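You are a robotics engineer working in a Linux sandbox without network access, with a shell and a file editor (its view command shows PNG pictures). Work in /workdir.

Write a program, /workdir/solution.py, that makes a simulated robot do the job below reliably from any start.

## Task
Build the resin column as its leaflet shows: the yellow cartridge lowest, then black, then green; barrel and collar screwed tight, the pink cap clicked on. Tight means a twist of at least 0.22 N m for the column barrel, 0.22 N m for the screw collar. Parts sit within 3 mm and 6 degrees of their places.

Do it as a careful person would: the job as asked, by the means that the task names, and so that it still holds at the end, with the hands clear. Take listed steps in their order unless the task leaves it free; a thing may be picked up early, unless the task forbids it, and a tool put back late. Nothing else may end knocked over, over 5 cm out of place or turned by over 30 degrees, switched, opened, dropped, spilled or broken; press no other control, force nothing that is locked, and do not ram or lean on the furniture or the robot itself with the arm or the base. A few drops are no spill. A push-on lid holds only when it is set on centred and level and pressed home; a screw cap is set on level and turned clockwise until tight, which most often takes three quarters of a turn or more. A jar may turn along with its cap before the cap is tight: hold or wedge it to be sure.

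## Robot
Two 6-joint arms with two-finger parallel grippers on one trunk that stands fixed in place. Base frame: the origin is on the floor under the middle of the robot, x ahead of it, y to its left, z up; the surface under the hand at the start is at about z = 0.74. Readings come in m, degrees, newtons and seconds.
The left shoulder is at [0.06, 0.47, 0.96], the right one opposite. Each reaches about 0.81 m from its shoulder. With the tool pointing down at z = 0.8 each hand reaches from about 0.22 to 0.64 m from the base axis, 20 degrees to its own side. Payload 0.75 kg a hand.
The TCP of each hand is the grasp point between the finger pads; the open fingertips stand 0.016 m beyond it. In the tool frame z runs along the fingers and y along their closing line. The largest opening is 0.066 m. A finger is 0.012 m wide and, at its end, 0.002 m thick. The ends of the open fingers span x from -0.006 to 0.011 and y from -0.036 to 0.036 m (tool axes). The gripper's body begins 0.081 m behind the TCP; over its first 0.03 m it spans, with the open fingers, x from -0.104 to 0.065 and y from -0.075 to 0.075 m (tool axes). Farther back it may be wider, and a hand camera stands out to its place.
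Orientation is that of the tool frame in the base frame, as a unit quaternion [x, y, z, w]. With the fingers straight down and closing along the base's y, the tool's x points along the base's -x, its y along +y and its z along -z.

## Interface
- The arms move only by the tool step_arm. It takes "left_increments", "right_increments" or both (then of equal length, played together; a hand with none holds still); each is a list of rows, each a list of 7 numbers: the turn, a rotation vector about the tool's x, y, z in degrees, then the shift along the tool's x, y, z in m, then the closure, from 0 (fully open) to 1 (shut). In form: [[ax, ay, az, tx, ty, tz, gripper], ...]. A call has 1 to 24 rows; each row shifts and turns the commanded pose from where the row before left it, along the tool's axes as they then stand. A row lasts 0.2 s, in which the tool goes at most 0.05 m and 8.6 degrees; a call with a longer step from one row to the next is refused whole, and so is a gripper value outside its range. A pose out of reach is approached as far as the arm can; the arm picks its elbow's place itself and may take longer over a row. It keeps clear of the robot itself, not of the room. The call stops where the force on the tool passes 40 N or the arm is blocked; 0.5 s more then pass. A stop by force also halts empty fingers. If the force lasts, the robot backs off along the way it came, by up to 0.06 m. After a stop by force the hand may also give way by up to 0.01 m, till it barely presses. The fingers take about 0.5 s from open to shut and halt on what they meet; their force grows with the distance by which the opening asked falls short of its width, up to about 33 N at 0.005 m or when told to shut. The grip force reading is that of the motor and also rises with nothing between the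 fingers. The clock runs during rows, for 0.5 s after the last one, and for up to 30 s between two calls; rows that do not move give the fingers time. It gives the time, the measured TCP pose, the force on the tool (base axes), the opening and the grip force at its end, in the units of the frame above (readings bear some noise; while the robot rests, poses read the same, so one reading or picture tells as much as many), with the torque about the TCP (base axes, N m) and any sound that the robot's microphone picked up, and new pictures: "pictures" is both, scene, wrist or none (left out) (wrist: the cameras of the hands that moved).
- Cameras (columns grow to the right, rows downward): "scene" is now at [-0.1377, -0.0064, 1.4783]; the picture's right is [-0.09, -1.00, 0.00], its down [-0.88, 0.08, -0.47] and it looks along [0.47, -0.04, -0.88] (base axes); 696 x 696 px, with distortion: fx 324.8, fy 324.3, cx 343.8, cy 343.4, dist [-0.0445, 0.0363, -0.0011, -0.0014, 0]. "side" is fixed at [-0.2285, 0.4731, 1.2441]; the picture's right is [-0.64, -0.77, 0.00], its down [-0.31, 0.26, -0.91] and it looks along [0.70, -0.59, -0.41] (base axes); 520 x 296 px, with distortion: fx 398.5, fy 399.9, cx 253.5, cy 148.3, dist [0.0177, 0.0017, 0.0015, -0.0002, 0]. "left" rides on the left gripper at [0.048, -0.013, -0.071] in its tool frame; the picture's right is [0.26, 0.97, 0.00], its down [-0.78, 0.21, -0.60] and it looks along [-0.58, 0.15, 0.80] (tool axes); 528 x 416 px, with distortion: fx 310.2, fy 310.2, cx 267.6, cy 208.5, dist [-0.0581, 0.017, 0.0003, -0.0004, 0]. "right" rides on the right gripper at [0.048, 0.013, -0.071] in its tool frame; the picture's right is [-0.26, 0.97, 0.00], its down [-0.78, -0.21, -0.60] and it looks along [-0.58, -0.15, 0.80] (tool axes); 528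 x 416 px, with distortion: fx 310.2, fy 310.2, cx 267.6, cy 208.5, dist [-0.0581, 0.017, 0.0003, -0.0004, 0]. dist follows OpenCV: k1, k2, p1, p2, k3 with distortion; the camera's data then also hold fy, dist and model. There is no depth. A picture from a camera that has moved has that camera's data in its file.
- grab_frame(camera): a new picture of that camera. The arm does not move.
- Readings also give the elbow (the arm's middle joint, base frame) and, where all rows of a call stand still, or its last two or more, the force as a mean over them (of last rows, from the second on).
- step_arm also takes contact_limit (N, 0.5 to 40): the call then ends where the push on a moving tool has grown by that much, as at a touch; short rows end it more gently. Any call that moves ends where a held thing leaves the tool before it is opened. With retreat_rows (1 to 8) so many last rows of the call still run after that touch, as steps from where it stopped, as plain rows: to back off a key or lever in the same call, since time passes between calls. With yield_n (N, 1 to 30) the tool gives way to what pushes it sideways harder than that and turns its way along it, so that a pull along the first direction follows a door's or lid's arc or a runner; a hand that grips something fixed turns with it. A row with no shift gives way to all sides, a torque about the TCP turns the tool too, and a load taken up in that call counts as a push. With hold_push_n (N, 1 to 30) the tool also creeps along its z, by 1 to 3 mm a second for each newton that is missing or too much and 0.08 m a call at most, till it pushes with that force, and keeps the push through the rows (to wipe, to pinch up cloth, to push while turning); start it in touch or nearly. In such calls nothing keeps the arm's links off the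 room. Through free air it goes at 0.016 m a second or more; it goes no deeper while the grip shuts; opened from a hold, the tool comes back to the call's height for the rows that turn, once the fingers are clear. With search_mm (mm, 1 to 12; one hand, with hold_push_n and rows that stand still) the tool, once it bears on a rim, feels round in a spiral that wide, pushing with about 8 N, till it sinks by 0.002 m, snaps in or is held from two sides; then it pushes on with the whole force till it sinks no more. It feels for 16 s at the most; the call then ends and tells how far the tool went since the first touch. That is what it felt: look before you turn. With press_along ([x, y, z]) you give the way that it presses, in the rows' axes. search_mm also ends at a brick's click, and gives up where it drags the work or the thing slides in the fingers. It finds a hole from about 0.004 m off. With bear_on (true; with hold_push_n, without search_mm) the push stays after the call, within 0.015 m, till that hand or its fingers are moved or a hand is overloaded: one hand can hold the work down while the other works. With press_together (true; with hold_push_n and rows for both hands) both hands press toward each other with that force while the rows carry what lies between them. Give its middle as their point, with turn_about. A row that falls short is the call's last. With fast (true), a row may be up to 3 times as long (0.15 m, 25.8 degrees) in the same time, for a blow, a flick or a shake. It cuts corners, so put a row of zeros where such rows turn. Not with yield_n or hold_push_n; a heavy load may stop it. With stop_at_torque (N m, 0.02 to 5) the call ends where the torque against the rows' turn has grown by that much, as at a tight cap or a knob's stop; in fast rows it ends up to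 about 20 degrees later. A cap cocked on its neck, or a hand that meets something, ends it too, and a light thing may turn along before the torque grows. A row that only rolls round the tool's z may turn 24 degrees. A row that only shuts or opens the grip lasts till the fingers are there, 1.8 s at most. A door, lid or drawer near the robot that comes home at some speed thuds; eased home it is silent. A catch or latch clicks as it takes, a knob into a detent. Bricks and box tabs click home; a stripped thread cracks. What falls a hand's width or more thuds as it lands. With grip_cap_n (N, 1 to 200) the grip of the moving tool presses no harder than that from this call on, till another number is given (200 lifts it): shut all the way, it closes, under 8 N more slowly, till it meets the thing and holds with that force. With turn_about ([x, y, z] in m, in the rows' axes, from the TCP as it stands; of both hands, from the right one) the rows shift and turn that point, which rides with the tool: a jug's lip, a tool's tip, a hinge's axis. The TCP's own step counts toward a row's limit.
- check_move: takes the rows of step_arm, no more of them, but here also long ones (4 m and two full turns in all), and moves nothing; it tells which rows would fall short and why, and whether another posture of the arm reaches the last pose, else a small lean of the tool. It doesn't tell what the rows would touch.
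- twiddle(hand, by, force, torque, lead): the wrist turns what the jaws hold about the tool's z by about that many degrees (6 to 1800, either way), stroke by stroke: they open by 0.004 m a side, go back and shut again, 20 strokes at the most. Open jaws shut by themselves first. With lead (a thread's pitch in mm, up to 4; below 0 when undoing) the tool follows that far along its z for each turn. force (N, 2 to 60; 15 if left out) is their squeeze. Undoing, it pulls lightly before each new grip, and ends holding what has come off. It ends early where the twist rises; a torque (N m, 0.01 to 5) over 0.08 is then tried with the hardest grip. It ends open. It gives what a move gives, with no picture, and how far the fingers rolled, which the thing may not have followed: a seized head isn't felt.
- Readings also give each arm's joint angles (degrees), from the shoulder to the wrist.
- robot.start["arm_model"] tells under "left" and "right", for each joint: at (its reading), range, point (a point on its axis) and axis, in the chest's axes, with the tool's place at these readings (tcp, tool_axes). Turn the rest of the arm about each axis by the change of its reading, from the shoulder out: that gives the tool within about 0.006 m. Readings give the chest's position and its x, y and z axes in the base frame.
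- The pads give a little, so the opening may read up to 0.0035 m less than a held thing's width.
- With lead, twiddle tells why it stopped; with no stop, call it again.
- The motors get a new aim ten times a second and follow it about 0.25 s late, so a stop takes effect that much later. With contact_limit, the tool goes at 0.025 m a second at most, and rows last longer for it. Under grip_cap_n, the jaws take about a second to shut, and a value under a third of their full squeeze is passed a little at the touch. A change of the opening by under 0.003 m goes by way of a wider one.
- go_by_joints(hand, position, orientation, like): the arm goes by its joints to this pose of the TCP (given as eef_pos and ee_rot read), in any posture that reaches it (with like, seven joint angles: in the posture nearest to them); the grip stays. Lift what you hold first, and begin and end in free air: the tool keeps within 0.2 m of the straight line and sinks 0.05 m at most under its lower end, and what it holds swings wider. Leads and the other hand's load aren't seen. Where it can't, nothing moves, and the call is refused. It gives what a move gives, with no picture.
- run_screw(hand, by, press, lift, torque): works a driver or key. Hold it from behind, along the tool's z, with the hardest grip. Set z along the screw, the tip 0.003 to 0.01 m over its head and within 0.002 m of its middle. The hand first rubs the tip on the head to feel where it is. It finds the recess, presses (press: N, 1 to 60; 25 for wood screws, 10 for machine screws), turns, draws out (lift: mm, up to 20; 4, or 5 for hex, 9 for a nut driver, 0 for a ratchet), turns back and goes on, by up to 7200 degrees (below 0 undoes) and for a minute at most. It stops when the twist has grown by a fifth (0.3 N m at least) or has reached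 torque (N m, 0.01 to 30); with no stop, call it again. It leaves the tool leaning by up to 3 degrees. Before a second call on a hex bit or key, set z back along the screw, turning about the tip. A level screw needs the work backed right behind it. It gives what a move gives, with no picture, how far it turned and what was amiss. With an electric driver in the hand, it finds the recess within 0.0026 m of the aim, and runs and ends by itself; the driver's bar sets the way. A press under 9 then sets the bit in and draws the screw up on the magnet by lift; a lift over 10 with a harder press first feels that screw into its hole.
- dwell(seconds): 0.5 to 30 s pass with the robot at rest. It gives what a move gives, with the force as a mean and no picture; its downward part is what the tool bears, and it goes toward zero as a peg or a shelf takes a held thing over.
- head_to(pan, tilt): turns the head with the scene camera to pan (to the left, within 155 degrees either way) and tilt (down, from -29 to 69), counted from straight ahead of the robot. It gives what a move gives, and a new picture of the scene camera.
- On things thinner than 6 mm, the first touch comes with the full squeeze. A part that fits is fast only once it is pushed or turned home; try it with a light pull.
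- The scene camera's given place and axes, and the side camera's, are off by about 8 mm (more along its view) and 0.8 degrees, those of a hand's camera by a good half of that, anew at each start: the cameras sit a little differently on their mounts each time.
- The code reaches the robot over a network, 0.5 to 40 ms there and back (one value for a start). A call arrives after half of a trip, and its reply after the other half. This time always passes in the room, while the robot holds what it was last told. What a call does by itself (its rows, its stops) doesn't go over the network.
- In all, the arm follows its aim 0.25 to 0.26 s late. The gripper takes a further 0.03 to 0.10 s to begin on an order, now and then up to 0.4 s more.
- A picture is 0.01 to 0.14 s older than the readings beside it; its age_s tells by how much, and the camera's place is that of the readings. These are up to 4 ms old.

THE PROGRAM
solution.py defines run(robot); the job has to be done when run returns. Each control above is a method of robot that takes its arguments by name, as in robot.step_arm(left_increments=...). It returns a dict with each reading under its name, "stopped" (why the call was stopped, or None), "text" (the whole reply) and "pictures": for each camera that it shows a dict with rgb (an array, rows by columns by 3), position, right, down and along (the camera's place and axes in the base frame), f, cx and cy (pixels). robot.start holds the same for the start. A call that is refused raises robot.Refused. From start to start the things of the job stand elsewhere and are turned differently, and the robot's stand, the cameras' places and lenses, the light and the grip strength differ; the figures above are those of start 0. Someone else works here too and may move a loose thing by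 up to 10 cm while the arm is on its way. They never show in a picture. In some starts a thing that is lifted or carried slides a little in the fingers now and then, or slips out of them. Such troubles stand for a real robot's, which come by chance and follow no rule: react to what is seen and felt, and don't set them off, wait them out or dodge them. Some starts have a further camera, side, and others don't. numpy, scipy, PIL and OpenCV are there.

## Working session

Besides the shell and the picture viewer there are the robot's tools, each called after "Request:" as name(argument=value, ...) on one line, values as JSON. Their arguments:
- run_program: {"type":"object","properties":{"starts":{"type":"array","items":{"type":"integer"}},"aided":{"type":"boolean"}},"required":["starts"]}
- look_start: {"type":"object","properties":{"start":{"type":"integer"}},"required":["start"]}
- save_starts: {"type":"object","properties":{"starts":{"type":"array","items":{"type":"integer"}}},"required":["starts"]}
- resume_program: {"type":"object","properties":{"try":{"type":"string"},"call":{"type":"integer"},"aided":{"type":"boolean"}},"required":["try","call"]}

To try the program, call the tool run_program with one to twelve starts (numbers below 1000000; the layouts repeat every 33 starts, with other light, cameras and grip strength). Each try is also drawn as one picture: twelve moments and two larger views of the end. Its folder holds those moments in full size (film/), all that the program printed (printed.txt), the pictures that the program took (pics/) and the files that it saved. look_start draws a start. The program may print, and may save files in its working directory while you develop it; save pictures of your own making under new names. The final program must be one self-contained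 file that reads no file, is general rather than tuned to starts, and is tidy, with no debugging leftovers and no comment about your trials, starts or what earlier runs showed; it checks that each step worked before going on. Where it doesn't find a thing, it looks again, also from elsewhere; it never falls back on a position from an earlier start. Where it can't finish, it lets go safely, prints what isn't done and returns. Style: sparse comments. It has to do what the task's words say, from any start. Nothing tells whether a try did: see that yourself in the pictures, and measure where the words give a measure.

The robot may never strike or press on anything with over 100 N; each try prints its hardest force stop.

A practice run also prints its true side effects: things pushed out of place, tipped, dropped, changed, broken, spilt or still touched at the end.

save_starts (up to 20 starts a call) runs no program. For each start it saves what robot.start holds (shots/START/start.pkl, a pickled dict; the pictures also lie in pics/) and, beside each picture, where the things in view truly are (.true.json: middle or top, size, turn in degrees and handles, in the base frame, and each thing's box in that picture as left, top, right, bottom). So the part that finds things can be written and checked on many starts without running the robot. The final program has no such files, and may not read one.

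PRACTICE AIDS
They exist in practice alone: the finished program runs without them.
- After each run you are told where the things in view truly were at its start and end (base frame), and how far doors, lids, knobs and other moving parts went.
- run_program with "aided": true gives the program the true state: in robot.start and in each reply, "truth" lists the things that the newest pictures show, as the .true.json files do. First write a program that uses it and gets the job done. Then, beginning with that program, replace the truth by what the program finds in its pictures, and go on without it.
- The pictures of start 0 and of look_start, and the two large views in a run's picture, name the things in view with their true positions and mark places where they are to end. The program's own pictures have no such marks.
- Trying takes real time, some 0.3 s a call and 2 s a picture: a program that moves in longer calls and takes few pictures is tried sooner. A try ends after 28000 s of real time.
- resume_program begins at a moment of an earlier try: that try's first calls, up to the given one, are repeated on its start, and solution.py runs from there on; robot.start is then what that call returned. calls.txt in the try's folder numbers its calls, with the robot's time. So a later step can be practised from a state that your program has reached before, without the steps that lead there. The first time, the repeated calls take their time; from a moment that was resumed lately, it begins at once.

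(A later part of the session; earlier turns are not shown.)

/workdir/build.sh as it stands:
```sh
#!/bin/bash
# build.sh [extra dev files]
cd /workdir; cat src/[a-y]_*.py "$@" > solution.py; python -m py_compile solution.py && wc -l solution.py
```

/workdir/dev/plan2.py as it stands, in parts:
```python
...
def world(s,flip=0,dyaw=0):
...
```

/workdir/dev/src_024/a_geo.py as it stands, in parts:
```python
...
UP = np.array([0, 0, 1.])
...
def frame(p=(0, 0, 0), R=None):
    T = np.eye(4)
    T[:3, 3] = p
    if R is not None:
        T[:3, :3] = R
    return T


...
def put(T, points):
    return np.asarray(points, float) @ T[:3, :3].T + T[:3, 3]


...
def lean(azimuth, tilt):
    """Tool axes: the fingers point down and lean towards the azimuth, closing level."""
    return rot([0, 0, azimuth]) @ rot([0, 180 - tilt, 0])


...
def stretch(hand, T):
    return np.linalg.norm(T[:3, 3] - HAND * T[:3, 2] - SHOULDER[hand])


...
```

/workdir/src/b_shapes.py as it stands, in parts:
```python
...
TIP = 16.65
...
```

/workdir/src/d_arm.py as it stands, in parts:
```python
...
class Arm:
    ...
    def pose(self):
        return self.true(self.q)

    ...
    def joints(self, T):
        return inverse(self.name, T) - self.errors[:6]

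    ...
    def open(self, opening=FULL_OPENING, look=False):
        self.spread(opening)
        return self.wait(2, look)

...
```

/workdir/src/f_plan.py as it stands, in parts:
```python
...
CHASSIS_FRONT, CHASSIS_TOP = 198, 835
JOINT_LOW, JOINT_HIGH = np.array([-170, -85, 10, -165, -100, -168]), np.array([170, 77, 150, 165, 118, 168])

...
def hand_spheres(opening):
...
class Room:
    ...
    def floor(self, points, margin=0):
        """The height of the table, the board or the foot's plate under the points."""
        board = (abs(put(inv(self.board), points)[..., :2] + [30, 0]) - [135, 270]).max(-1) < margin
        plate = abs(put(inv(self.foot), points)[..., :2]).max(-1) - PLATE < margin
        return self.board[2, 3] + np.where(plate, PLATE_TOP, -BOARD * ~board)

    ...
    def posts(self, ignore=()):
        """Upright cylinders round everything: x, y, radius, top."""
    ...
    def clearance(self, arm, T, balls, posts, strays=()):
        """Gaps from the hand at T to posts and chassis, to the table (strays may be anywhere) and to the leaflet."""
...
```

```bash
cd /workdir; cat > /tmp/v.py <<'E'
__name__='x'
exec(open('/workdir/dev/plan2.py').read())
room,pl=world(20); p=room.parts[-1]; print(p.centre,p.pose[:3,2]); posts=room.posts([p]); print(posts.round())
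for arm in pl.arms:
  for az,t in product((64,72) if arm.name=='right' else (-64,-72),(40,45,50)):
    for az2,t2 in ((az,t),(az+180,-t)):
        T=frame(p.centre+4.3*UP,lean(az2,t2))@frame([-3.3-3*np.sign(t2),0,1.5-TIP])
        b=hand_spheres(25); P=put(T,b[:,:3]); i=(P[:,2]-room.floor(P,b[:,3]+1)-b[:,3]).argmin()
        print(arm.name,az2,t2,'%.0f'%stretch(arm.name,T),arm.joints(T).round(),np.array(room.clearance(arm,T,b,posts)),b[i])
E
python /tmp/v.py
```

```text
[597.    -8.   746.32] [1. 0. 0.]
[[ 470.  -30.   25.  806.]
 [ 435.  -30.   12.  784.]
 [ 370.   85.   20.  762.]
 [ 370. -145.   20.  762.]
 [ 334.   14.   23.  854.]
 [ 511. -168.   16.  778.]
 [ 507.   97.   16.  779.]
 [ 336.  -73.   16.  778.]
 [ 370.  170.   16.  763.]
 [ 288.  134.   20.  782.]
 [ 415. -228.   25.  768.]]
left -64 40 599 [-37.  85.  17. -25.  44.  40.] [ 17.39   8.52 -15.17] [  7.31 -13.66  15.65   1.07]
left 116 -40 595 [ -37.   84.   22.  -27.   41. -138.] [-10.62   5.16 -15.15] [-2.8  16.32  5.65  2.75]
left -64 45 588 [-36.  81.  28. -36.  34.  51.] [ 12.67   8.48 -14.79] [  7.31 -13.66  15.65   1.07]
left 116 -45 584 [ -36.   80.   31.  -38.   33. -127.] [-13.73  -2.83 -14.79] [-96. -20. -89.  11.]
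left -64 50 578 [-36.  79.  35. -50.  28.  65.] [ 10.14   8.34 -14.62] [ 48. -13. -73.  19.]
left 116 -50 574 [ -35.   79.   37.  -52.   28. -112.] [-13.05 -15.2  -14.63] [-96. -20. -89.  11.]
left -72 40 609 [-35.  94.   0. -28.  56.  46.] [ 22.88   8.52 -17.2 ] [  7.31 -13.66  15.65   1.07]
left 108 -40 605 [ -35.   92.    5.  -29.   53. -132.] [  7.32   8.38 -17.34] [ -0.94 -13.66  15.65   1.07]
left -72 45 599 [-34.  86.  18. -38.  44.  58.] [ 19.09   8.48 -17.97] [  7.31 -13.66  15.65   1.07]
left 108 -45 595 [ -34.   85.   21.  -40.   43. -120.] [  5.56  -2.83 -18.4 ] [-96. -20. -89.  11.]
left -72 50 590 [-34.  83.  27. -50.  38.  70.] [ 17.19   8.34 -19.19] [ 48. -13. -73.  19.]
left 108 -50 587 [ -33.   83.   29.  -52.   38. -108.] [  5.28 -15.2  -19.9 ] [-96. -20. -89.  11.]
right 64 40 590 [ 36.  81.  27.  29.  40. -45.] [ 15.86   8.52 -15.17] [  7.31 -13.66  15.65   1.07]
right 244 -40 586 [ 35.  80.  30.  30.  38. 133.] [  4.58   5.16 -15.15] [ -2.8  -16.32   5.65   2.75]
right 64 45 578 [ 35.  78.  35.  40.  32. -57.] [ 11.44   8.48 -14.79] [  7.31 -13.66  15.65   1.07]
right 244 -45 575 [ 35.  77.  37.  42.  31. 121.] [ -4.55  -2.83 -14.79] [-96. -20. -89.  11.]
right 64 50 568 [ 34.  77.  41.  55.  28. -72.] [  8.59  -7.66 -14.62] [ 48.  13. -73.  19.]
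right 244 -50 565 [ 34.  76.  42.  57.  27. 106.] [-19.17 -15.2  -14.63] [-96. -20. -89.  11.]
right 72 40 600 [ 34.  86.  16.  32.  49. -53.] [ 25.02   8.52 -17.2 ] [  7.31 -13.66  15.65   1.07]
right 252 -40 596 [ 34.  84.  20.  33.  47. 125.] [  7.81   8.38 -17.34] [ -0.94 -13.66  15.65   1.07]
right 72 45 590 [ 33.  82.  26.  42.  42. -63.] [ 23.17   8.48 -17.97] [  7.31 -13.66  15.65   1.07]
right 252 -45 587 [ 33.  81.  29.  43.  41. 115.] [ -1.    -2.83 -18.4 ] [-96. -20. -89.  11.]
right 72 50 581 [ 32.  80.  33.  54.  37. -75.] [ 22.74   8.34 -19.19] [ 48. -13. -73.  19.]
right 252 -50 578 [ 32.  80.  35.  55.  37. 103.] [-12.23 -15.2  -19.9 ] [-96. -20. -89.  11.]
```

```bash
cd /workdir; sed -i 's/np.array(\[170, 77, 150/np.array([170, 80, 150/' src/f_plan.py; python dev/plan2.py 20; ./build.sh dev/dbg.py
```

```text
20 0 0 True ASIDE fetchr(42,21) r50/83>> r20/16 3s
20 1 0 True ASIDE fetchr(42,21) r-90/75>> r50/94>> r20/16 4s
20 0 45 True ASIDE fetchl(42,17) l90/72>> l50/89>> r20/16 4s
20 0 90 True ASIDE fetchr(47,25) r90/67>> l-45/92>> r20/16 3s
20 1 90 True ASIDE fetchr(47,25) r-40/113>> r20/16 3s
20 1 45 True ASIDE fetchl(42,17) l-45/110>> r20/16 3s
1772 solution.py
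```

Request:
run_program(starts=[20,11,4,26,12,25], aided=true)

```text
start 20: the program ran to its end; ended at 1149 s after 489 calls; force stops 0; side effects: none; picture: runs/027_start20/film.png
truly, at the start (base frame, m): large frit middle [0.37, 0.085, 0.76], turned -90.0 degrees; seal ring middle [0.37, -0.145, 0.76], turned -90.0 degrees; resin cartridge middle [0.511, -0.168, 0.763], turned -130.0 degrees; carbon cartridge middle [0.507, 0.097, 0.764], turned -153.0 degrees; guard cartridge middle [0.336, -0.073, 0.763], turned -84.0 degrees; small frit middle [0.37, 0.17, 0.761], turned -90.0 degrees; column head middle [0.288, 0.134, 0.761], turned -106.0 degrees; column barrel middle [0.334, 0.014, 0.801], turned 33.0 degrees; screw collar middle [0.415, -0.228, 0.758], turned -69.0 degrees; luer cap middle [0.597, -0.008, 0.746], turned -90.0 degrees; folded scrub top middle [0.459, -0.474, 0.769], turned -89.0 degrees; folded scrub top middle [0.476, -0.469, 0.749], turned -91.0 degrees; column foot middle [0.47, -0.03, 0.777], turned -90.0 degrees; column kit board middle [0.44, -0.03, 0.749], turned -90.0 degrees; resin column leaflet middle [0.721, -0.026, 0.873], turned -89.0 degrees
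truly, at the end (base frame, m): large frit middle [0.471, -0.029, 0.797], turned -36.0 degrees; seal ring middle [0.471, -0.029, 0.8], turned -91.0 degrees; resin cartridge middle [0.471, -0.029, 0.816], turned -113.0 degrees; carbon cartridge middle [0.471, -0.029, 0.846], turned -134.0 degrees; guard cartridge middle [0.471, -0.029, 0.876], turned -136.0 degrees; small frit middle [0.471, -0.029, 0.893], turned -22.0 degrees; column head middle [0.471, -0.029, 0.918], turned -154.0 degrees; column barrel middle [0.471, -0.028, 0.854], turned 44.0 degrees; screw collar middle [0.471, -0.029, 0.905], turned -89.0 degrees; luer cap middle [0.471, -0.029, 0.94], turned 107.0 degrees; folded scrub top middle [0.459, -0.474, 0.769], turned -89.0 degrees; blue scrub top middle [0.471, 0.435, 0.758]; folded scrub top middle [0.476, -0.469, 0.749], turned -91.0 degrees
the luer cap is out of reach
the luer cap is out of reach
the luer cap is out of reach
the luer cap is out of reach
The column is built.

start 11: the program ran to its end; ended at 1154 s after 539 calls; force stops 0; side effects: none; picture: runs/027_start11/film.png
truly, at the start (base frame, m): large frit middle [0.42, 0.135, 0.761], turned -90.0 degrees; seal ring middle [0.42, -0.095, 0.76], turned -90.0 degrees; resin cartridge middle [0.367, -0.04, 0.763], turned -57.0 degrees; carbon cartridge middle [0.586, 0.134, 0.764], turned 116.0 degrees; guard cartridge middle [0.367, -0.188, 0.763], turned -56.0 degrees; small frit middle [0.42, 0.219, 0.761], turned -90.0 degrees; column head middle [0.56, -0.083, 0.769], turned 46.0 degrees; column barrel middle [0.499, 0.12, 0.802], turned 12.0 degrees; screw collar middle [0.464, -0.206, 0.758], turned -7.0 degrees; luer cap middle [0.343,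 0.059, 0.746], turned -38.0 degrees; column kit board middle [0.49, 0.02, 0.75], turned -90.0 degrees; column foot middle [0.52, 0.02, 0.778], turned -90.0 degrees; folded scrub top middle [0.509, -0.424, 0.769], turned -89.0 degrees
truly, at the end (base frame, m): large frit middle [0.515, 0.022, 0.797], turned -153.0 degrees; seal ring middle [0.516, 0.022, 0.8], turned -78.0 degrees; resin cartridge middle [0.516, 0.022, 0.817], turned -14.0 degrees; carbon cartridge middle [0.515, 0.022, 0.847], turned 87.0 degrees; guard cartridge middle [0.515, 0.022, 0.877], turned -173.0 degrees; small frit middle [0.515, 0.022, 0.894], turned -41.0 degrees; column head middle [0.515, 0.022, 0.918], turned 23.0 degrees; column barrel middle [0.516, 0.023, 0.855], turned 45.0 degrees; screw collar middle [0.516, 0.023, 0.905], turned -100.0 degrees; luer cap middle [0.515, 0.022, 0.94], turned 75.0 degrees; folded scrub top middle [0.509, -0.424, 0.769], turned -89.0 degrees; folded scrub top middle [0.526, -0.419, 0.749], turned -91.0 degrees; blue scrub top middle [0.52, 0.485, 0.758]
the column barrel is not in the fingers
The column is built.

start 4: the program ran to its end; ended at 1154 s after 490 calls; force stops 1, the hardest at 42 N; side effects: none; picture: runs/027_start4/film.png
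truly, at the start (base frame, m): large frit middle [0.37, 0.085, 0.76], turned -90.0 degrees; seal ring middle [0.37, -0.145, 0.76], turned -90.0 degrees; resin cartridge middle [0.292, -0.139, 0.759], turned -163.0 degrees; carbon cartridge middle [0.272, 0.054, 0.756], turned 91.0 degrees; guard cartridge middle [0.546, -0.124, 0.763], turned -118.0 degrees; small frit middle [0.37, 0.169, 0.761], turned -90.0 degrees; column head middle [0.375, 0.006, 0.769], turned 91.0 degrees; column barrel middle [0.562, 0.091, 0.801], turned 90.0 degrees; screw collar middle [0.353, -0.217, 0.758], turned 52.0 degrees; luer cap middle [0.286, -0.214, 0.748], turned 25.0 degrees; folded scrub top middle [0.459, -0.474, 0.769], turned -89.0 degrees; folded scrub top middle [0.476, -0.469, 0.749], turned -91.0 degrees; column foot middle [0.47, -0.03, 0.777], turned -90.0 degrees; column kit board middle [0.44, -0.03, 0.749], turned -90.0 degrees; resin column leaflet middle [0.708, -0.025, 0.873], turned -91.0 degrees
truly, at the end (base frame, m): large frit middle [0.472, -0.024, 0.797], turned -110.0 degrees; seal ring middle [0.472, -0.024, 0.8], turned -97.0 degrees; resin cartridge middle [0.472, -0.023, 0.817], turned 76.0 degrees; carbon cartridge middle [0.472, -0.024, 0.847], turned 76.0 degrees; guard cartridge middle [0.472, -0.024, 0.877], turned -104.0 degrees; small frit middle [0.472, -0.023, 0.894], turned -15.0 degrees; column head middle [0.472, -0.024, 0.918], turned 75.0 degrees; column barrel middle [0.472, -0.023, 0.855], turned 98.0 degrees; screw collar middle [0.472, -0.024, 0.905], turned -166.0 degrees; luer cap middle [0.472, -0.024, 0.94], turned -70.0 degrees; folded scrub top middle [0.459, -0.474, 0.769], turned -89.0 degrees; blue scrub top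 middle [0.471, 0.435, 0.758]; folded scrub top middle [0.476, -0.469, 0.749], turned -91.0 degrees
the yellow cartridge sits askew in the fingers
stopped in row 3 (left hand): the force on the tool passed its limit at 42 N (the readings are from after the stop); the commanded pose is now the measured one
the black cartridge is not where it was
The column is built.

start 26: the program ran to its end; ended at 942 s after 300 calls; force stops 0; side effects: none; picture: runs/027_start26/film.png
truly, at the start (base frame, m): large frit middle [0.47, 0.135, 0.761], turned -90.0 degrees; seal ring middle [0.47, -0.095, 0.76], turned -90.0 degrees; resin cartridge middle [0.517, -0.179, 0.763], turned 28.0 degrees; carbon cartridge middle [0.583, 0.112, 0.764], turned -73.0 degrees; guard cartridge middle [0.452, -0.195, 0.763], turned 41.0 degrees; small frit middle [0.47, 0.22, 0.761], turned -90.0 degrees; column head middle [0.54, 0.22, 0.77], turned -90.0 degrees; column barrel middle [0.65, 0.163, 0.802], turned 179.0 degrees; screw collar middle [0.639, -0.129, 0.758], turned -85.0 degrees; luer cap middle [0.49, 0.088, 0.757], turned -76.0 degrees; column kit board middle [0.54, 0.02, 0.75], turned -90.0 degrees; column foot middle [0.57, 0.02, 0.778], turned -90.0 degrees; folded scrub top middle [0.559, -0.424, 0.769], turned -89.0 degrees; folded scrub top middle [0.576, -0.419, 0.749], turned -91.0 degrees
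truly, at the end (base frame, m): large frit middle [0.57, 0.021, 0.797], turned -41.0 degrees; seal ring middle [0.57, 0.02, 0.8], turned -71.0 degrees; resin cartridge middle [0.517, -0.179, 0.763], turned 28.0 degrees; carbon cartridge middle [0.583, 0.112, 0.764], turned -73.0 degrees; guard cartridge middle [0.452, -0.195, 0.763], turned 41.0 degrees; small frit middle [0.47, 0.22, 0.761], turned -90.0 degrees; column head middle [0.54, 0.22, 0.77], turned -90.0 degrees; column barrel middle [0.436, 0.004, 0.802], turned -120.0 degrees; screw collar middle [0.639, -0.129, 0.758], turned -85.0 degrees; luer cap middle [0.49, 0.088, 0.757], turned -76.0 degrees; folded scrub top middle [0.559, -0.424, 0.769], turned -89.0 degrees; folded scrub top middle [0.576, -0.419, 0.749], turned -91.0 degrees; blue scrub top middle [0.57, 0.485, 0.758]
the column is not where it was
the column is not where it was
the column is not where it was
the column is not where it was
the column is not where it was
the column is not where it was
the column is not where it was
the column is not where it was
the column is not where it was
the column is not where it was
the column is not where it was
the column is not where it was
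Stopping: the column barrel does not take its place
Not fitted: column barrel, yellow cartridge, black cartridge, green cartridge, small frit, column head, screw collar, luer cap

start 12: the program ran to its end; ended at 832 s after 358 calls; force stops 0; side effects: none; picture: runs/027_start12/film.png
truly, at the start (base frame, m): large frit middle [0.37, 0.235, 0.761], turned -90.0 degrees; seal ring middle [0.37, 0.005, 0.76], turned -90.0 degrees; resin cartridge middle [0.514, -0.073, 0.763], turned -4.0 degrees; carbon cartridge middle [0.559, 0.123, 0.763], turned -180.0 degrees; guard cartridge middle [0.507, 0.208, 0.763], turned 1.0 degrees; small frit middle [0.37, 0.32, 0.761], turned -90.0 degrees; column head middle [0.291, 0.305, 0.765], turned -126.0 degrees; column barrel middle [0.543, 0.261, 0.802], turned 88.0 degrees; screw collar middle [0.314, 0.149, 0.758], turned 80.0 degrees; luer cap middle [0.48, -0.005, 0.756], turned 62.0 degrees; column kit board middle [0.44, 0.12, 0.749], turned -90.0 degrees; column foot middle [0.47, 0.12, 0.777], turned -90.0 degrees; blue scrub top middle [0.47, 0.585, 0.758]; folded scrub top middle [0.459, -0.324, 0.769], turned -89.0 degrees; folded scrub top middle [0.476, -0.319, 0.749], turned -91.0 degrees
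truly, at the end (base frame, m): large frit middle [0.469, 0.122, 0.796], turned -88.0 degrees; seal ring middle [0.469, 0.123, 0.8], turned -72.0 degrees; resin cartridge middle [0.469, 0.122, 0.816], turned -1.0 degrees; carbon cartridge middle [0.47, 0.121, 0.846], turned -128.0 degrees; guard cartridge middle [0.469, 0.121, 0.876], turned 22.0 degrees; small frit middle [0.47, 0.121, 0.893], turned -25.0 degrees; column head middle [0.47, 0.121, 0.918], turned 13.0 degrees; column barrel middle [0.469, 0.122, 0.854], turned 103.0 degrees; screw collar middle [0.469, 0.122, 0.905], turned 138.0 degrees; luer cap middle [0.469, 0.121, 0.939], turned 81.0 degrees; folded scrub top middle [0.459, -0.324, 0.769], turned -89.0 degrees; folded scrub top middle [0.476, -0.319, 0.749], turned -91.0 degrees; blue scrub top middle [0.47, 0.585, 0.758]; column foot middle [0.469, 0.122, 0.777], turned -91.0 degrees; column kit board middle [0.44, 0.122, 0.749], turned -90.0 degrees
The column is built.

start 25: the program ran to its end; ended at 1346 s after 598 calls; force stops 1, the hardest at 53 N; side effects: none; picture: runs/027_start25/film.png
truly, at the start (base frame, m): large frit middle [0.42, 0.185, 0.76], turned -90.0 degrees; seal ring middle [0.42, -0.045, 0.76], turned -90.0 degrees; resin cartridge middle [0.586, -0.11, 0.763], turned -95.0 degrees; carbon cartridge middle [0.316, 0.152, 0.755], turned -88.0 degrees; guard cartridge middle [0.338, -0.06, 0.755], turned 61.0 degrees; small frit middle [0.42, 0.27, 0.761], turned -90.0 degrees; column head middle [0.371, 0.242, 0.77], turned 91.0 degrees; column barrel middle [0.575, 0.237, 0.802], turned 21.0 degrees; screw collar middle [0.339, 0.055, 0.755], turned -69.0 degrees; luer cap middle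 [0.413, -0.173, 0.756], turned 98.0 degrees; column foot middle [0.52, 0.07, 0.777], turned -90.0 degrees; column kit board middle [0.49, 0.07, 0.749], turned -90.0 degrees
truly, at the end (base frame, m): large frit middle [0.522, 0.066, 0.797], turned -45.0 degrees; seal ring middle [0.523, 0.067, 0.8], turned -75.0 degrees; resin cartridge middle [0.523, 0.067, 0.816], turned -30.0 degrees; carbon cartridge middle [0.523, 0.066, 0.846], turned -5.0 degrees; guard cartridge middle [0.522, 0.066, 0.876], turned 81.0 degrees; small frit middle [0.522, 0.067, 0.893], turned -177.0 degrees; column head middle [0.523, 0.067, 0.918], turned 148.0 degrees; column barrel middle [0.523, 0.067, 0.854], turned 37.0 degrees; screw collar middle [0.523, 0.067, 0.905], turned 29.0 degrees; luer cap middle [0.523, 0.067, 0.939], turned -149.0 degrees; folded scrub top middle [0.509, -0.374, 0.769], turned -89.0 degrees; folded scrub top middle [0.526, -0.369, 0.749], turned -91.0 degrees; blue scrub top middle [0.521, 0.535, 0.758]
the column is not where it was
stopped in row 7 (left hand): the force on the tool passed its limit at 53 N (the readings are from after the stop); the commanded pose is now the measured one
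the hand does not get to the luer cap
the luer cap does not go in
the cap does not click
The column is built.
```

```bash
cd /workdir; cp -r runs/027_* data/; sed -n '/PLAN column barrel/,$p' data/027_start26/log.txt | cut -c1-190 | head -42; grep -n "calibrated" data/027_start*/log.txt | cut -c1-200
```

```text
[74 215] PLAN column barrel  left cost 129 tilt 40 az -30 turn -11 sweep 60 none
[75 219] seen column barrel 0.53 [655.5 162.5 800.2] tilt 0.1 [1.36 0.78 0.11] T[650, 163, 802] t0 z[749, 855] y179.0 @75
[76 221] seen column barrel 0.54 [655.4 162.4 800.3] tilt 0.2 [ 0.   -0.21  0.11] T[650, 163, 802] t0 z[749, 855] y179.0 @76
[84 231] settle True [-0.85 -0.27 -0.02]
[85 233] shut 20 [ 0.08 -0.79  0.1 ] open 38.6
[86 235] gauge [-0.29  0.61  0.33  0.35 -0.02  0.  ] 0.46/0.46 z 21.0 open 38.6 T[650, 162, 822] t0 z[769, 875] y179.0 @86
[87 238] gauge [-0.2   0.02  0.05  0.01  0.02 -0.  ] 0.48/0.48 z 73.5 open 38.6 T[567, 18, 874] t0 z[821, 927] y-162.0 @87
[87 238] SETBACK the column is not where it was
[87 238] PUT AWAY column barrel
[90 246] let go column barrel
[93 252] column [-0.4  -0.15  0.03  0.01  0.01  0.39] [575.59  18.68 746.65] T[570, 20, 778] t0 z[748, 807] y-90.0 @93
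[93 252] LOCATE column barrel
[98 278] closely column barrel [440.   4. 800.] 0.61 [440.    4.1 800.2] tilt 0.1 T[435, 5, 802] t0 z[749, 855] y-162.0 @98
[98 278] place column barrel [439.9   4.  800.2] tilt 0.0 T[435, 5, 802] t0 z[749, 855] y-162.0 @98
[98 278] PLAN column barrel  left cost 135 tilt 40 az -15 turn -11 sweep 60 none
[99 289] seen column barrel 0.55 [439.    4.  800.1] tilt 0.1 [-0.98 -0.07 -0.16] T[435, 5, 802] t0 z[749, 855] y-162.0 @99
[100 290] seen column barrel 0.53 [438.8   4.  800.2] tilt 0.2 [-0.19 -0.14  0.18] T[435, 5, 802] t0 z[749, 855] y-162.0 @100
[102 294] settle True [-0.47 -0.81  0.76]
[103 295] shut 20 [-0.1  0.3  0.1] open 38.8
[104 297] gauge [ 0.07  1.18  0.43  0.62 -0.06  0.  ] 0.52/0.51 z 21.4 open 38.8 T[434, 5, 822] t1 z[769, 876] y-162.0 @104
[105 300] gauge [-0.31  0.01 -0.01  0.05  0.22  0.  ] 0.48/0.48 z 74.4 open 38.8 T[571, 21, 875] t0 z[822, 928] y-158.0 @105
[105 300] SETBACK the column is not where it was
[105 300] PUT AWAY column barrel
[108 308] let go column barrel
[111 315] column [-0.08  0.13  0.07  0.01  0.    0.48] [575.59  18.68 746.65] T[570, 20, 778] t0 z[748, 807] y-90.0 @111
[111 315] LOCATE column barrel
[116 341] closely column barrel [441.   4. 800.] 0.60 [441.1   3.7 799.9] tilt 0.2 T[436, 5, 802] t0 z[749, 855] y-158.0 @116
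[116 341] place column barrel [440.9   3.7 799.9] tilt 0.0 T[436, 5, 802] t0 z[749, 855] y-158.0 @116
[116 341] PLAN column barrel  left cost 135 tilt 40 az -15 turn -11 sweep 60 none
[117 351] seen column barrel 0.56 [439.9   3.3 800.1] tilt 0.2 [-1.04 -0.51  0.24] T[436, 5, 802] t0 z[749, 855] y-158.0 @117
[118 353] seen column barrel 0.49 [440.5   3.4 799.9] tilt 0.4 [ 0.78 -0.09 -0.2 ] T[436, 5, 802] t0 z[749, 855] y-158.0 @118
[122 359] settle True [-0.12 -0.34  0.93]
[123 360] shut 20 [-0.02 -0.12 -0.01] open 38.7
[124 362] gauge [-0.26  1.1   0.96  0.58 -0.07  0.  ] 0.51/0.51 z 21.2 open 38.7 T[435, 5, 822] t1 z[769, 875] y-158.0 @124
[125 365] gauge [-0.5   0.08  0.01  0.08  0.32  0.  ] 0.46/0.47 z 74.0 open 38.7 T[570, 21, 875] t1 z[821, 928] y-154.0 @125
[125 365] SETBACK the column is not where it was
[125 365] PUT AWAY column barrel
[128 373] let go column barrel
[131 379] column [ 0.18 -0.1   0.14  0.01  0.    0.21] [575.59  18.68 746.65] T[570, 20, 778] t0 z[748, 807] y-90.0 @131
[131 379] LOCATE column barrel
[136 405] closely column barrel [440.   4. 800.] 0.61 [440.7   3.5 800.1] tilt 0.1 T[436, 4, 802] t0 z[748, 855] y-154.0 @136
[136 405] place column barrel [440.6   3.6 800.1] tilt 0.0 T[436, 4, 802] t0 z[748, 855] y-154.0 @136
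data/027_start11/log.txt:3:[20 57] calibrated right True 9 1.27 [-0.77 -0.07 -0.14  5.49 -1.33  0.39 -4.31  0.15  1.2  -0.14 -0.31 -0.36] [517.9   33.45 744.71]
data/027_start11/log.txt:5:[36 109] calibrated left True 18 1.35 [ 0.49 -0.06  0.46  0.83 -0.17  3.06  0.68  2.9  -2.5  -0.2   0.11 -0.19] [525.95  26.   746.15]
data/027_start12/log.txt:3:[20 57] calibrated right True 9 1.33 [-0.36 -0.33  0.61  1.21  0.52 -1.57  0.83 -3.8  -9.56 -0.12  0.3  -0.23] [467.25 121.81 745.41]
data/027_start12/log.txt:5:[36 110] calibrated left True 18 1.57 [ 1.11 -0.35  0.29 -3.11 -0.72  1.19 -3.4   0.51  0.39 -0.23  0.29 -0.51] [472.94 117.71 748.87]
data/027_start20/log.txt:3:[20 57] calibrated right True 9 0.53 [-0.26 -0.3   0.55  2.45 -2.31 -0.04  1.24  5.06 -3.65 -0.27 -0.15 -0.13] [472.06 -23.98 746.38]
data/027_start20/log.txt:5:[36 108] calibrated left True 18 0.75 [ 1.4  -0.41 -0.06 -1.81  1.98  0.09 -1.1  -2.43 10.79  0.17 -0.33 -0.13] [473.64 -25.26 748.13]
data/027_start25/log.txt:3:[20 55] calibrated right True 9 0.95 [ 0.26 -0.03  0.17 -0.17 -0.71  0.56  0.6  -0.    3.97  0.1   0.05 -0.27] [520.25  72.64 746.76]
data/027_start25/log.txt:5:[36 107] calibrated left True 18 1.02 [ 1.01 -0.2   0.17 -1.26  1.58  0.89  0.03  2.27  7.43 -0.04  0.71  0.06] [518.91  73.76 748.07]
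data/027_start26/log.txt:3:[20 56] calibrated right True 9 1.24 [ 0.24  0.29 -0.06 -3.69 -1.39  0.6   0.8   0.8  -3.03  0.11  0.11  0.07] [583.68   9.85 744.53]
data/027_start26/log.txt:5:[36 107] calibrated left True 18 1.39 [-0.53 -0.01  0.33  1.51 -2.05  0.44 -1.19  1.08 11.68  0.05  0.06 -0.1 ] [575.59  18.68 746.65]
data/027_start4/log.txt:3:[20 57] calibrated right True 9 0.59 [ 0.38 -0.4   0.52 -1.84 -1.32 -1.38 -1.17  0.69  6.2  -0.09 -0.4   0.08] [475.83 -32.4  748.14]
data/027_start4/log.txt:5:[36 110] calibrated left True 18 0.78 [ 1.84 -0.48  0.16 -3.56  1.64  1.46 -3.18  2.18  7.77  0.09  0.36 -0.47] [471.5  -28.24 749.2 ]
```

```bash
cd /workdir && ls && wc -l src/*.py && cat src/i_job.py
```

```text
__pycache__
build.sh
data
dev
pics
runs
shots
solution.py
src
start0
summ.py
  104 src/a_geo.py
  162 src/b_shapes.py
  149 src/c_vision.py
  162 src/d_arm.py
   58 src/e_calib.py
  282 src/f_plan.py
  217 src/g_look.py
  163 src/h_scout.py
  346 src/i_job.py
 1643 total


class Hand:
    """One part's way into the column, in one arm's fingers."""

    def __init__(self, job, part, move):
        self.room, self.scout, self.planner = job.room, job.scout, job.planner
        self.part, self.move, self.arm = part, move, move.arm
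        self.axis = (self.room.axis if move.spot is None else move.spot) @ upright(0, move.turn)
        self.scout.use(self.arm)

    def goal(self, z, turn=0):
        """The tool's pose that has the held part on the axis, with its underside at z."""
        return self.axis @ upright(z, turn) @ inv(self.arm.grasp)

    @property
    def height(self):
        return (inv(self.axis) @ self.arm.pose @ self.arm.grasp)[2, 3]

    def seize(self, hold, opening):
        """Takes the part with the tool at this pose in its frame, looking at it twice on the way."""
        arm, part, views, expected = self.arm, self.part, [], self.part.centre
        for back in (45, 18):
            T = arm.within(part.pose @ hold @ upright(-back))
            views.append(arm.go(*([T] if views else self.room.route(arm, T)), speed=100 if views else 200, look=True))
            found = self.scout.finder.follow_up(part, views)
            if found.score < .15:
                part.sure = False
                raise Setback('the %s is not where it was' % part.name)
            part.pose = found.pose
            if np.linalg.norm(part.centre - expected) > 9:
                raise Setback('the %s has moved' % part.name)
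            arm.spread(opening)
        T = part.pose @ hold
        part.failed_grasps.append((arm, T))
        arm.go(T @ upright(-3), T, speed=40)
        arm.settle([0, 0, TIP], put(T, [0, 0, TIP]), 1.2, .5 if part.thin else 1)
        if (span(arm.pose, T) > [4, 5]).any():
            raise Setback('the hand does not get to the %s' % part.name)
        arm.held, arm.grasp = part, inv(arm.pose) @ part.pose
        arm.shut(part.force)
        self.check_hold()
        part.failed_grasps.clear()

    def pick(self):
        arm, part = self.arm, self.part
        self.seize(part.hold(self.move.azimuth, self.move.tilt), part.opening)
        arm.grasp = arm.grasp @ upright(0, self.move.azimuth)
        arm.grasp[1, 3] -= put(arm.grasp, part.height * UP)[1]
        if not part.turned:
            self.gauge(arm.go(arm.within(frame(25 * UP) @ arm.pose), speed=60, look=True))

    def check_hold(self):
        if not self.arm.gripping:
            raise Setback('the %s is not in the fingers' % self.part.name)

    def gauge(self, picture):
        """Measures how the held part sits in the fingers, where it may slide or swing; tells how far it has."""
        self.check_hold()
        before, shape = self.arm.grasp, self.part.shape
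        near = fit(shape, [picture], before, [1, 1, .7, 1, 1, .01], camera=picture.mount)
        pinch = upright(self.part.height)
        starts = [before @ pinch @ step([x, 0, z, 0, swing, 0]) @ inv(pinch)
                  for x, z, swing in [(0, 0, -12), (0, 0, 12), *product((-3, 0, 3), (-6, -3, 0), [0])]]
        far = best(fit(shape, [picture], T, [4, .7, 4, 1, 8, .01], camera=picture.mount) for T in starts)
        found = far if far.score > near.score + .08 else near
        if found.score < .3:
            raise Setback('the %s has shifted in the fingers' % self.part.name)
        self.arm.grasp = found.pose
        return span(before, found.pose)[0]

    def align(self, heights):
        """Brings the held part over the column, measuring both with the same camera."""
        arm, foot, views = self.arm, self.room.foot, []
        shape = self.scout.column(2 if self.part.name == 'luer cap' else 1)
        for z in heights:
            T = self.goal(z)
            if not self.room.roomy(arm, T):
                raise Setback('the %s sits askew in the fingers' % self.part.name)
            views.append(arm.go(*([T] if views else self.room.route(arm, T)), speed=40 if views else 140, look=True))
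            self.gauge(views[-1])
            agreement, foot = fit(shape, views, foot, [1.5, 1.5, .3, .05, .05, .3], (5, 3, 2), prior=self.room.foot)
            if agreement < .3:
                raise Setback('the column is not where it was')
            self.axis = frame(foot[:3, 3]) @ upright(0, self.move.turn)

    def hover(self, z, level):
        """Holds the part still over the column, and again if it has slid on the way."""
        for _ in range(3):
            self.arm.go(self.goal(z), speed=25)
            self.arm.settle(self.arm.grasp[:3, 3], put(self.axis, z * UP), level, .8)
            if self.gauge(self.arm.wait(look=True)) < .6:
                return

    def enter(self, mouth):
        """Sets the held part on the mouth and stirs it there, pressing lightly, till it sinks in."""
        for _ in range(3):
            self.hover(mouth + 1.5, .8)
            for radius, push in ((0, 3), (1, 3), (2, 4)):
                ring = circle(radius, 0, 10)[0] if radius else []
                picture = self.arm.follow([frame(d) @ self.goal(mouth - 1.5) for d in [0 * UP, *ring, 0 * UP]],
                                          push=push, look=True)
                self.gauge(picture)
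                if self.height < mouth - 2.5:
                    return
            self.gauge(self.arm.go(self.goal(mouth + 4), speed=25, look=True))
        raise Setback('the %s does not go in' % self.part.name)

    def sink(self, z):
        """Lowers the held part along the column's axis, as far as z or as it goes."""
        while True:
            aim = max(z, self.height - 6)
            self.arm.go(self.goal(aim), speed=15)
            if aim == z or self.height > aim + 2.5:
                return

    def swing(self, start, end, force):
        """Opens, goes round the part from one (azimuth, tilt) to another and grips it there."""
        arm, part, z = self.arm, self.part, self.part.level()
        arm.spread(part.width + 12)
        grips = [start, start, *np.linspace(start, end, int(abs(np.subtract(end, start)).max() / 10) + 2)]
        poses = [self.axis @ upright(z) @ part.hold(*grip) for grip in grips]
        arm.follow(poses)
        arm.settle([0, 0, TIP], put(poses[-1], [0, 0, TIP]), 2, 2)
        arm.grasp = inv(arm.pose) @ self.axis @ upright(z, end[0])
        arm.shut(force)
        self.check_hold()

    def screw(self):
        """Turns the part home in strokes, gripping so lightly that the fingers slip before the foot turns."""
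        arm, part, move = self.arm, self.part, self.move
        azimuth, tilt = self.planner.firm_grip(arm, part)
        firm, light, grip = (azimuth - move.turn, tilt), 450 / part.width, None
        while part.turned < 2 * RUN_DOWN:
            if grip:
                self.swing(grip, (0, move.tilt), light)
            else:
                arm.shut(light)
            sweep = int(np.clip(RUN_DOWN - part.turned, 30, move.sweep))
            angles = np.linspace(0, sweep, sweep // 6 + 1)[1:]
            arm.follow([self.goal(part.level(a), -a) for a in angles], push=3)
            part.turned += sweep
            grip = (-sweep, move.tilt)
            for _ in range(4 * (part.turned >= RUN_DOWN or arm.roll_torque < -.1)):
                self.swing(grip, firm, 33)
                grip, (torque, gave) = firm, self.twist()
                part.fast = torque > .3 and gave < 3
                if part.fast:
                    return
                if torque < .08:
                    break
        raise Setback('the %s does not get tight' % part.name)

    def twist(self):
        """Twists with a set torque, pressing down so that the foot stays; tells the torque met and the turn."""
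        arm, before = self.arm, self.arm.pose
        for twist in (.3, .45, .45, .45):
            lead = arm.strain(arm.q, [0, 0, TIP], 9, twist)
            arm.play([arm.q + lead / 2] + [arm.q + lead] * 3)
            torque = -arm.roll_torque
            if twist > .3 and torque < .08:
                break
        gave = abs(unstep(inv(before) @ arm.pose)[5])
        arm.play([arm.q] * 2)
        return torque, gave

    def click(self, heard):
        """Presses the cap down, harder and harder, till it is heard to take."""
        arm, part = self.arm, self.part
        for push in (4, 8, 12, 17, 22, 28):
            if arm.clicks > heard or not -4 < self.height - part.seat < (6 if push < 10 else 3):
                break
            if push == 8:
                arm.shut(33)
            arm.play([arm.q + arm.strain(arm.q, arm.grasp[:3, 3], push)] * 3)
        arm.play([arm.q] * 2)
        part.fast = arm.clicks > heard
        if not part.fast:
            raise Setback('the cap does not click')

    def insert(self):
        part = self.part
        if part.name == 'screw collar':
            self.align((200, 180))
            self.enter(167)
        else:
            self.align((part.mouth + 14, part.mouth + 4))
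        if part.thin:
            self.hover(part.mouth + .8, .4)
        elif part.name == 'column barrel':
            self.hover(part.mouth + 1, .7)
        else:
            self.enter(part.mouth)
            fingertips = (inv(self.arm.grasp) @ [0, 0, TIP, 1])[2]
            self.sink(part.seat + 3 if part.screwed else max(part.seat, part.mouth + 4 - fingertips))

    def assemble(self):
        heard = self.arm.clicks
        if not self.part.turned:
            self.insert()
        if self.part.screwed:
            self.screw()
        elif self.part.name == 'luer cap':
            self.click(heard)
        self.arm.let_go()

    def set_down(self):
        arm = self.arm
        self.gauge(arm.go(*self.room.route(arm, frame(12 * UP) @ self.goal(0)), speed=140, look=True))
        arm.go(frame(.5 * UP) @ self.goal(0), speed=20)
        arm.let_go()
        self.scout.place(self.part, self.move.spot)


class Job:
    def __init__(self, robot):
        self.arms = [Arm(robot, name) for name in ('right', 'left')]
        self.parts = [Part(name) for name in SEATS]
        self.room = Room(self.parts)
        self.planner = Planner(self.arms, self.room)
        self.scout = Scout(robot, self.arms, self.room)

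    def put_away(self, arm):
        """Stands a held part on a free spot, as it hangs in the fingers."""
        part = arm.held
        arm.go(arm.within(frame(30 * UP) @ arm.pose), speed=40)
        spots = self.planner.spots(self.room.posts([part]))
        T = arm.pose @ arm.grasp
        lowest = np.r_[put(T, part.shape.middle)[:2], put(T, part.shape.rims)[:, 2].min()]
        options = [frame(spot + UP, rot([0, 0, turn])) @ frame(-lowest) @ arm.pose
                   for spot in spots for turn in range(-60, 61, 20)]
        B = min(options, key=lambda B: self.room.cost(arm, B, part.opening, self.room.posts([part])))
        arm.go(*self.room.route(arm, arm.within(frame(12 * UP) @ B)), speed=140)
        arm.go(arm.within(B), speed=20)

    def back_off(self):
        """After a setback: leaves the fingers empty and clear, and the part at rest."""
        for arm in self.arms:
            if arm.held and arm.gripping and not (arm.held.turned or arm.held.fast):
                try:
                    self.put_away(arm)
                except Setback as setback:
                    print(setback)
            if arm.held:
                arm.let_go()

    def check(self, part):
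        """Looks whether a part that was let go at the column has taken its place."""
        T = self.scout.inspect(part)
        if T is None or tilt_of(T) > 5 or part.turned > RUN_DOWN and T[2, 3] > part.seat + 3:
            part.turned, part.fast = 0, False
        part.turned = min(part.turned, RUN_DOWN)
        if T is not None:
            seated = np.linalg.norm(T[:3, 3] - part.seat * UP) < 2.5 and tilt_of(T) < 5
            part.fitted = seated and (part.fast or not (part.screwed or part.name == 'luer cap'))
            self.scout.place(part, self.room.axis @ (upright(part.seat) if part.fitted else T))

    def fetch(self, part):
        """Gets a part out of an awkward place, or else takes away what stands next to it."""
        pinch = self.planner.any_pinch(part)
        if pinch is None:
            part.sure = False
            near = [p for p in self.parts if p.sure and not p.fitted and np.linalg.norm(p.centre - part.centre) < 110]
            for other in sorted(near, key=lambda p: np.linalg.norm(p.centre - part.centre) - p.shape.height / 2):
                if self.planner.plan(other, aside=True):
                    return self.carry(other, aside=True)
            raise Setback('the %s is out of reach' % part.name)
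        arm, T = pinch
        Hand(self, part, NO_MOVE._replace(arm=arm, turn=0)).seize(inv(part.pose) @ T, part.opening - 4)
        self.put_away(arm)
        arm.let_go()

    def carry(self, part, **options):
        """One move of the part: into the column or to a better spot."""
        if not part.sure:
            self.scout.locate(part)
        move = self.planner.plan(part, **options)
        if move is None:
            return self.fetch(part)
        hand = Hand(self, part, move._replace(azimuth=move.turn) if part.turned else move)
        hand.pick()
        if move.spot is None:
            hand.assemble()
        else:
            hand.set_down()

    def install(self, part):
        troubled = False
        for _ in range(12):
            try:
                if not part.sure and part.pose is not None and self.room.off_axis(part.centre) < 60:
                    self.check(part)
                elif troubled:
                    self.scout.face_column(part)
                if part.fitted:
                    return
                troubled = False
                self.carry(part)
            except Setback as setback:
                print(setback)
                troubled = True
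                self.back_off()
        raise Missing('the %s does not take its place' % part.name)

    def clear_way(self, part):
        """Moves a part that the grown column would shield from both hands."""
        for _ in range(3):
            try:
                if not part.sure:
                    self.scout.locate(part)
                if self.planner.plan(part, tall=True):
                    return
                self.carry(part, aside=True)
            except Setback as setback:
                print(setback)
                self.back_off()

    def assemble(self):
        for i, part in enumerate(self.parts):
            if part.name == 'column barrel' and not part.fitted:
                for later in self.parts[i + 1:]:
                    self.clear_way(later)
            self.install(part)

    def build(self):
        for arm in self.arms:
            arm.anchor()
        self.scout.get_bearings()
        self.scout.take_stock()
        self.assemble()

    def withdraw(self):
        self.back_off()
        if self.scout.active:
            self.scout.park(self.scout.active)


def run(robot):
    job = Job(robot)
    for stage in (job.build, job.withdraw):
        try:
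            stage()
        except (Setback, Missing, robot.Refused) as trouble:
            print('Stopping:', trouble)
    missing = [part.name for part in job.parts if not part.fitted]
    print('Not fitted: ' + ', '.join(missing) if missing else 'The column is built.')
```

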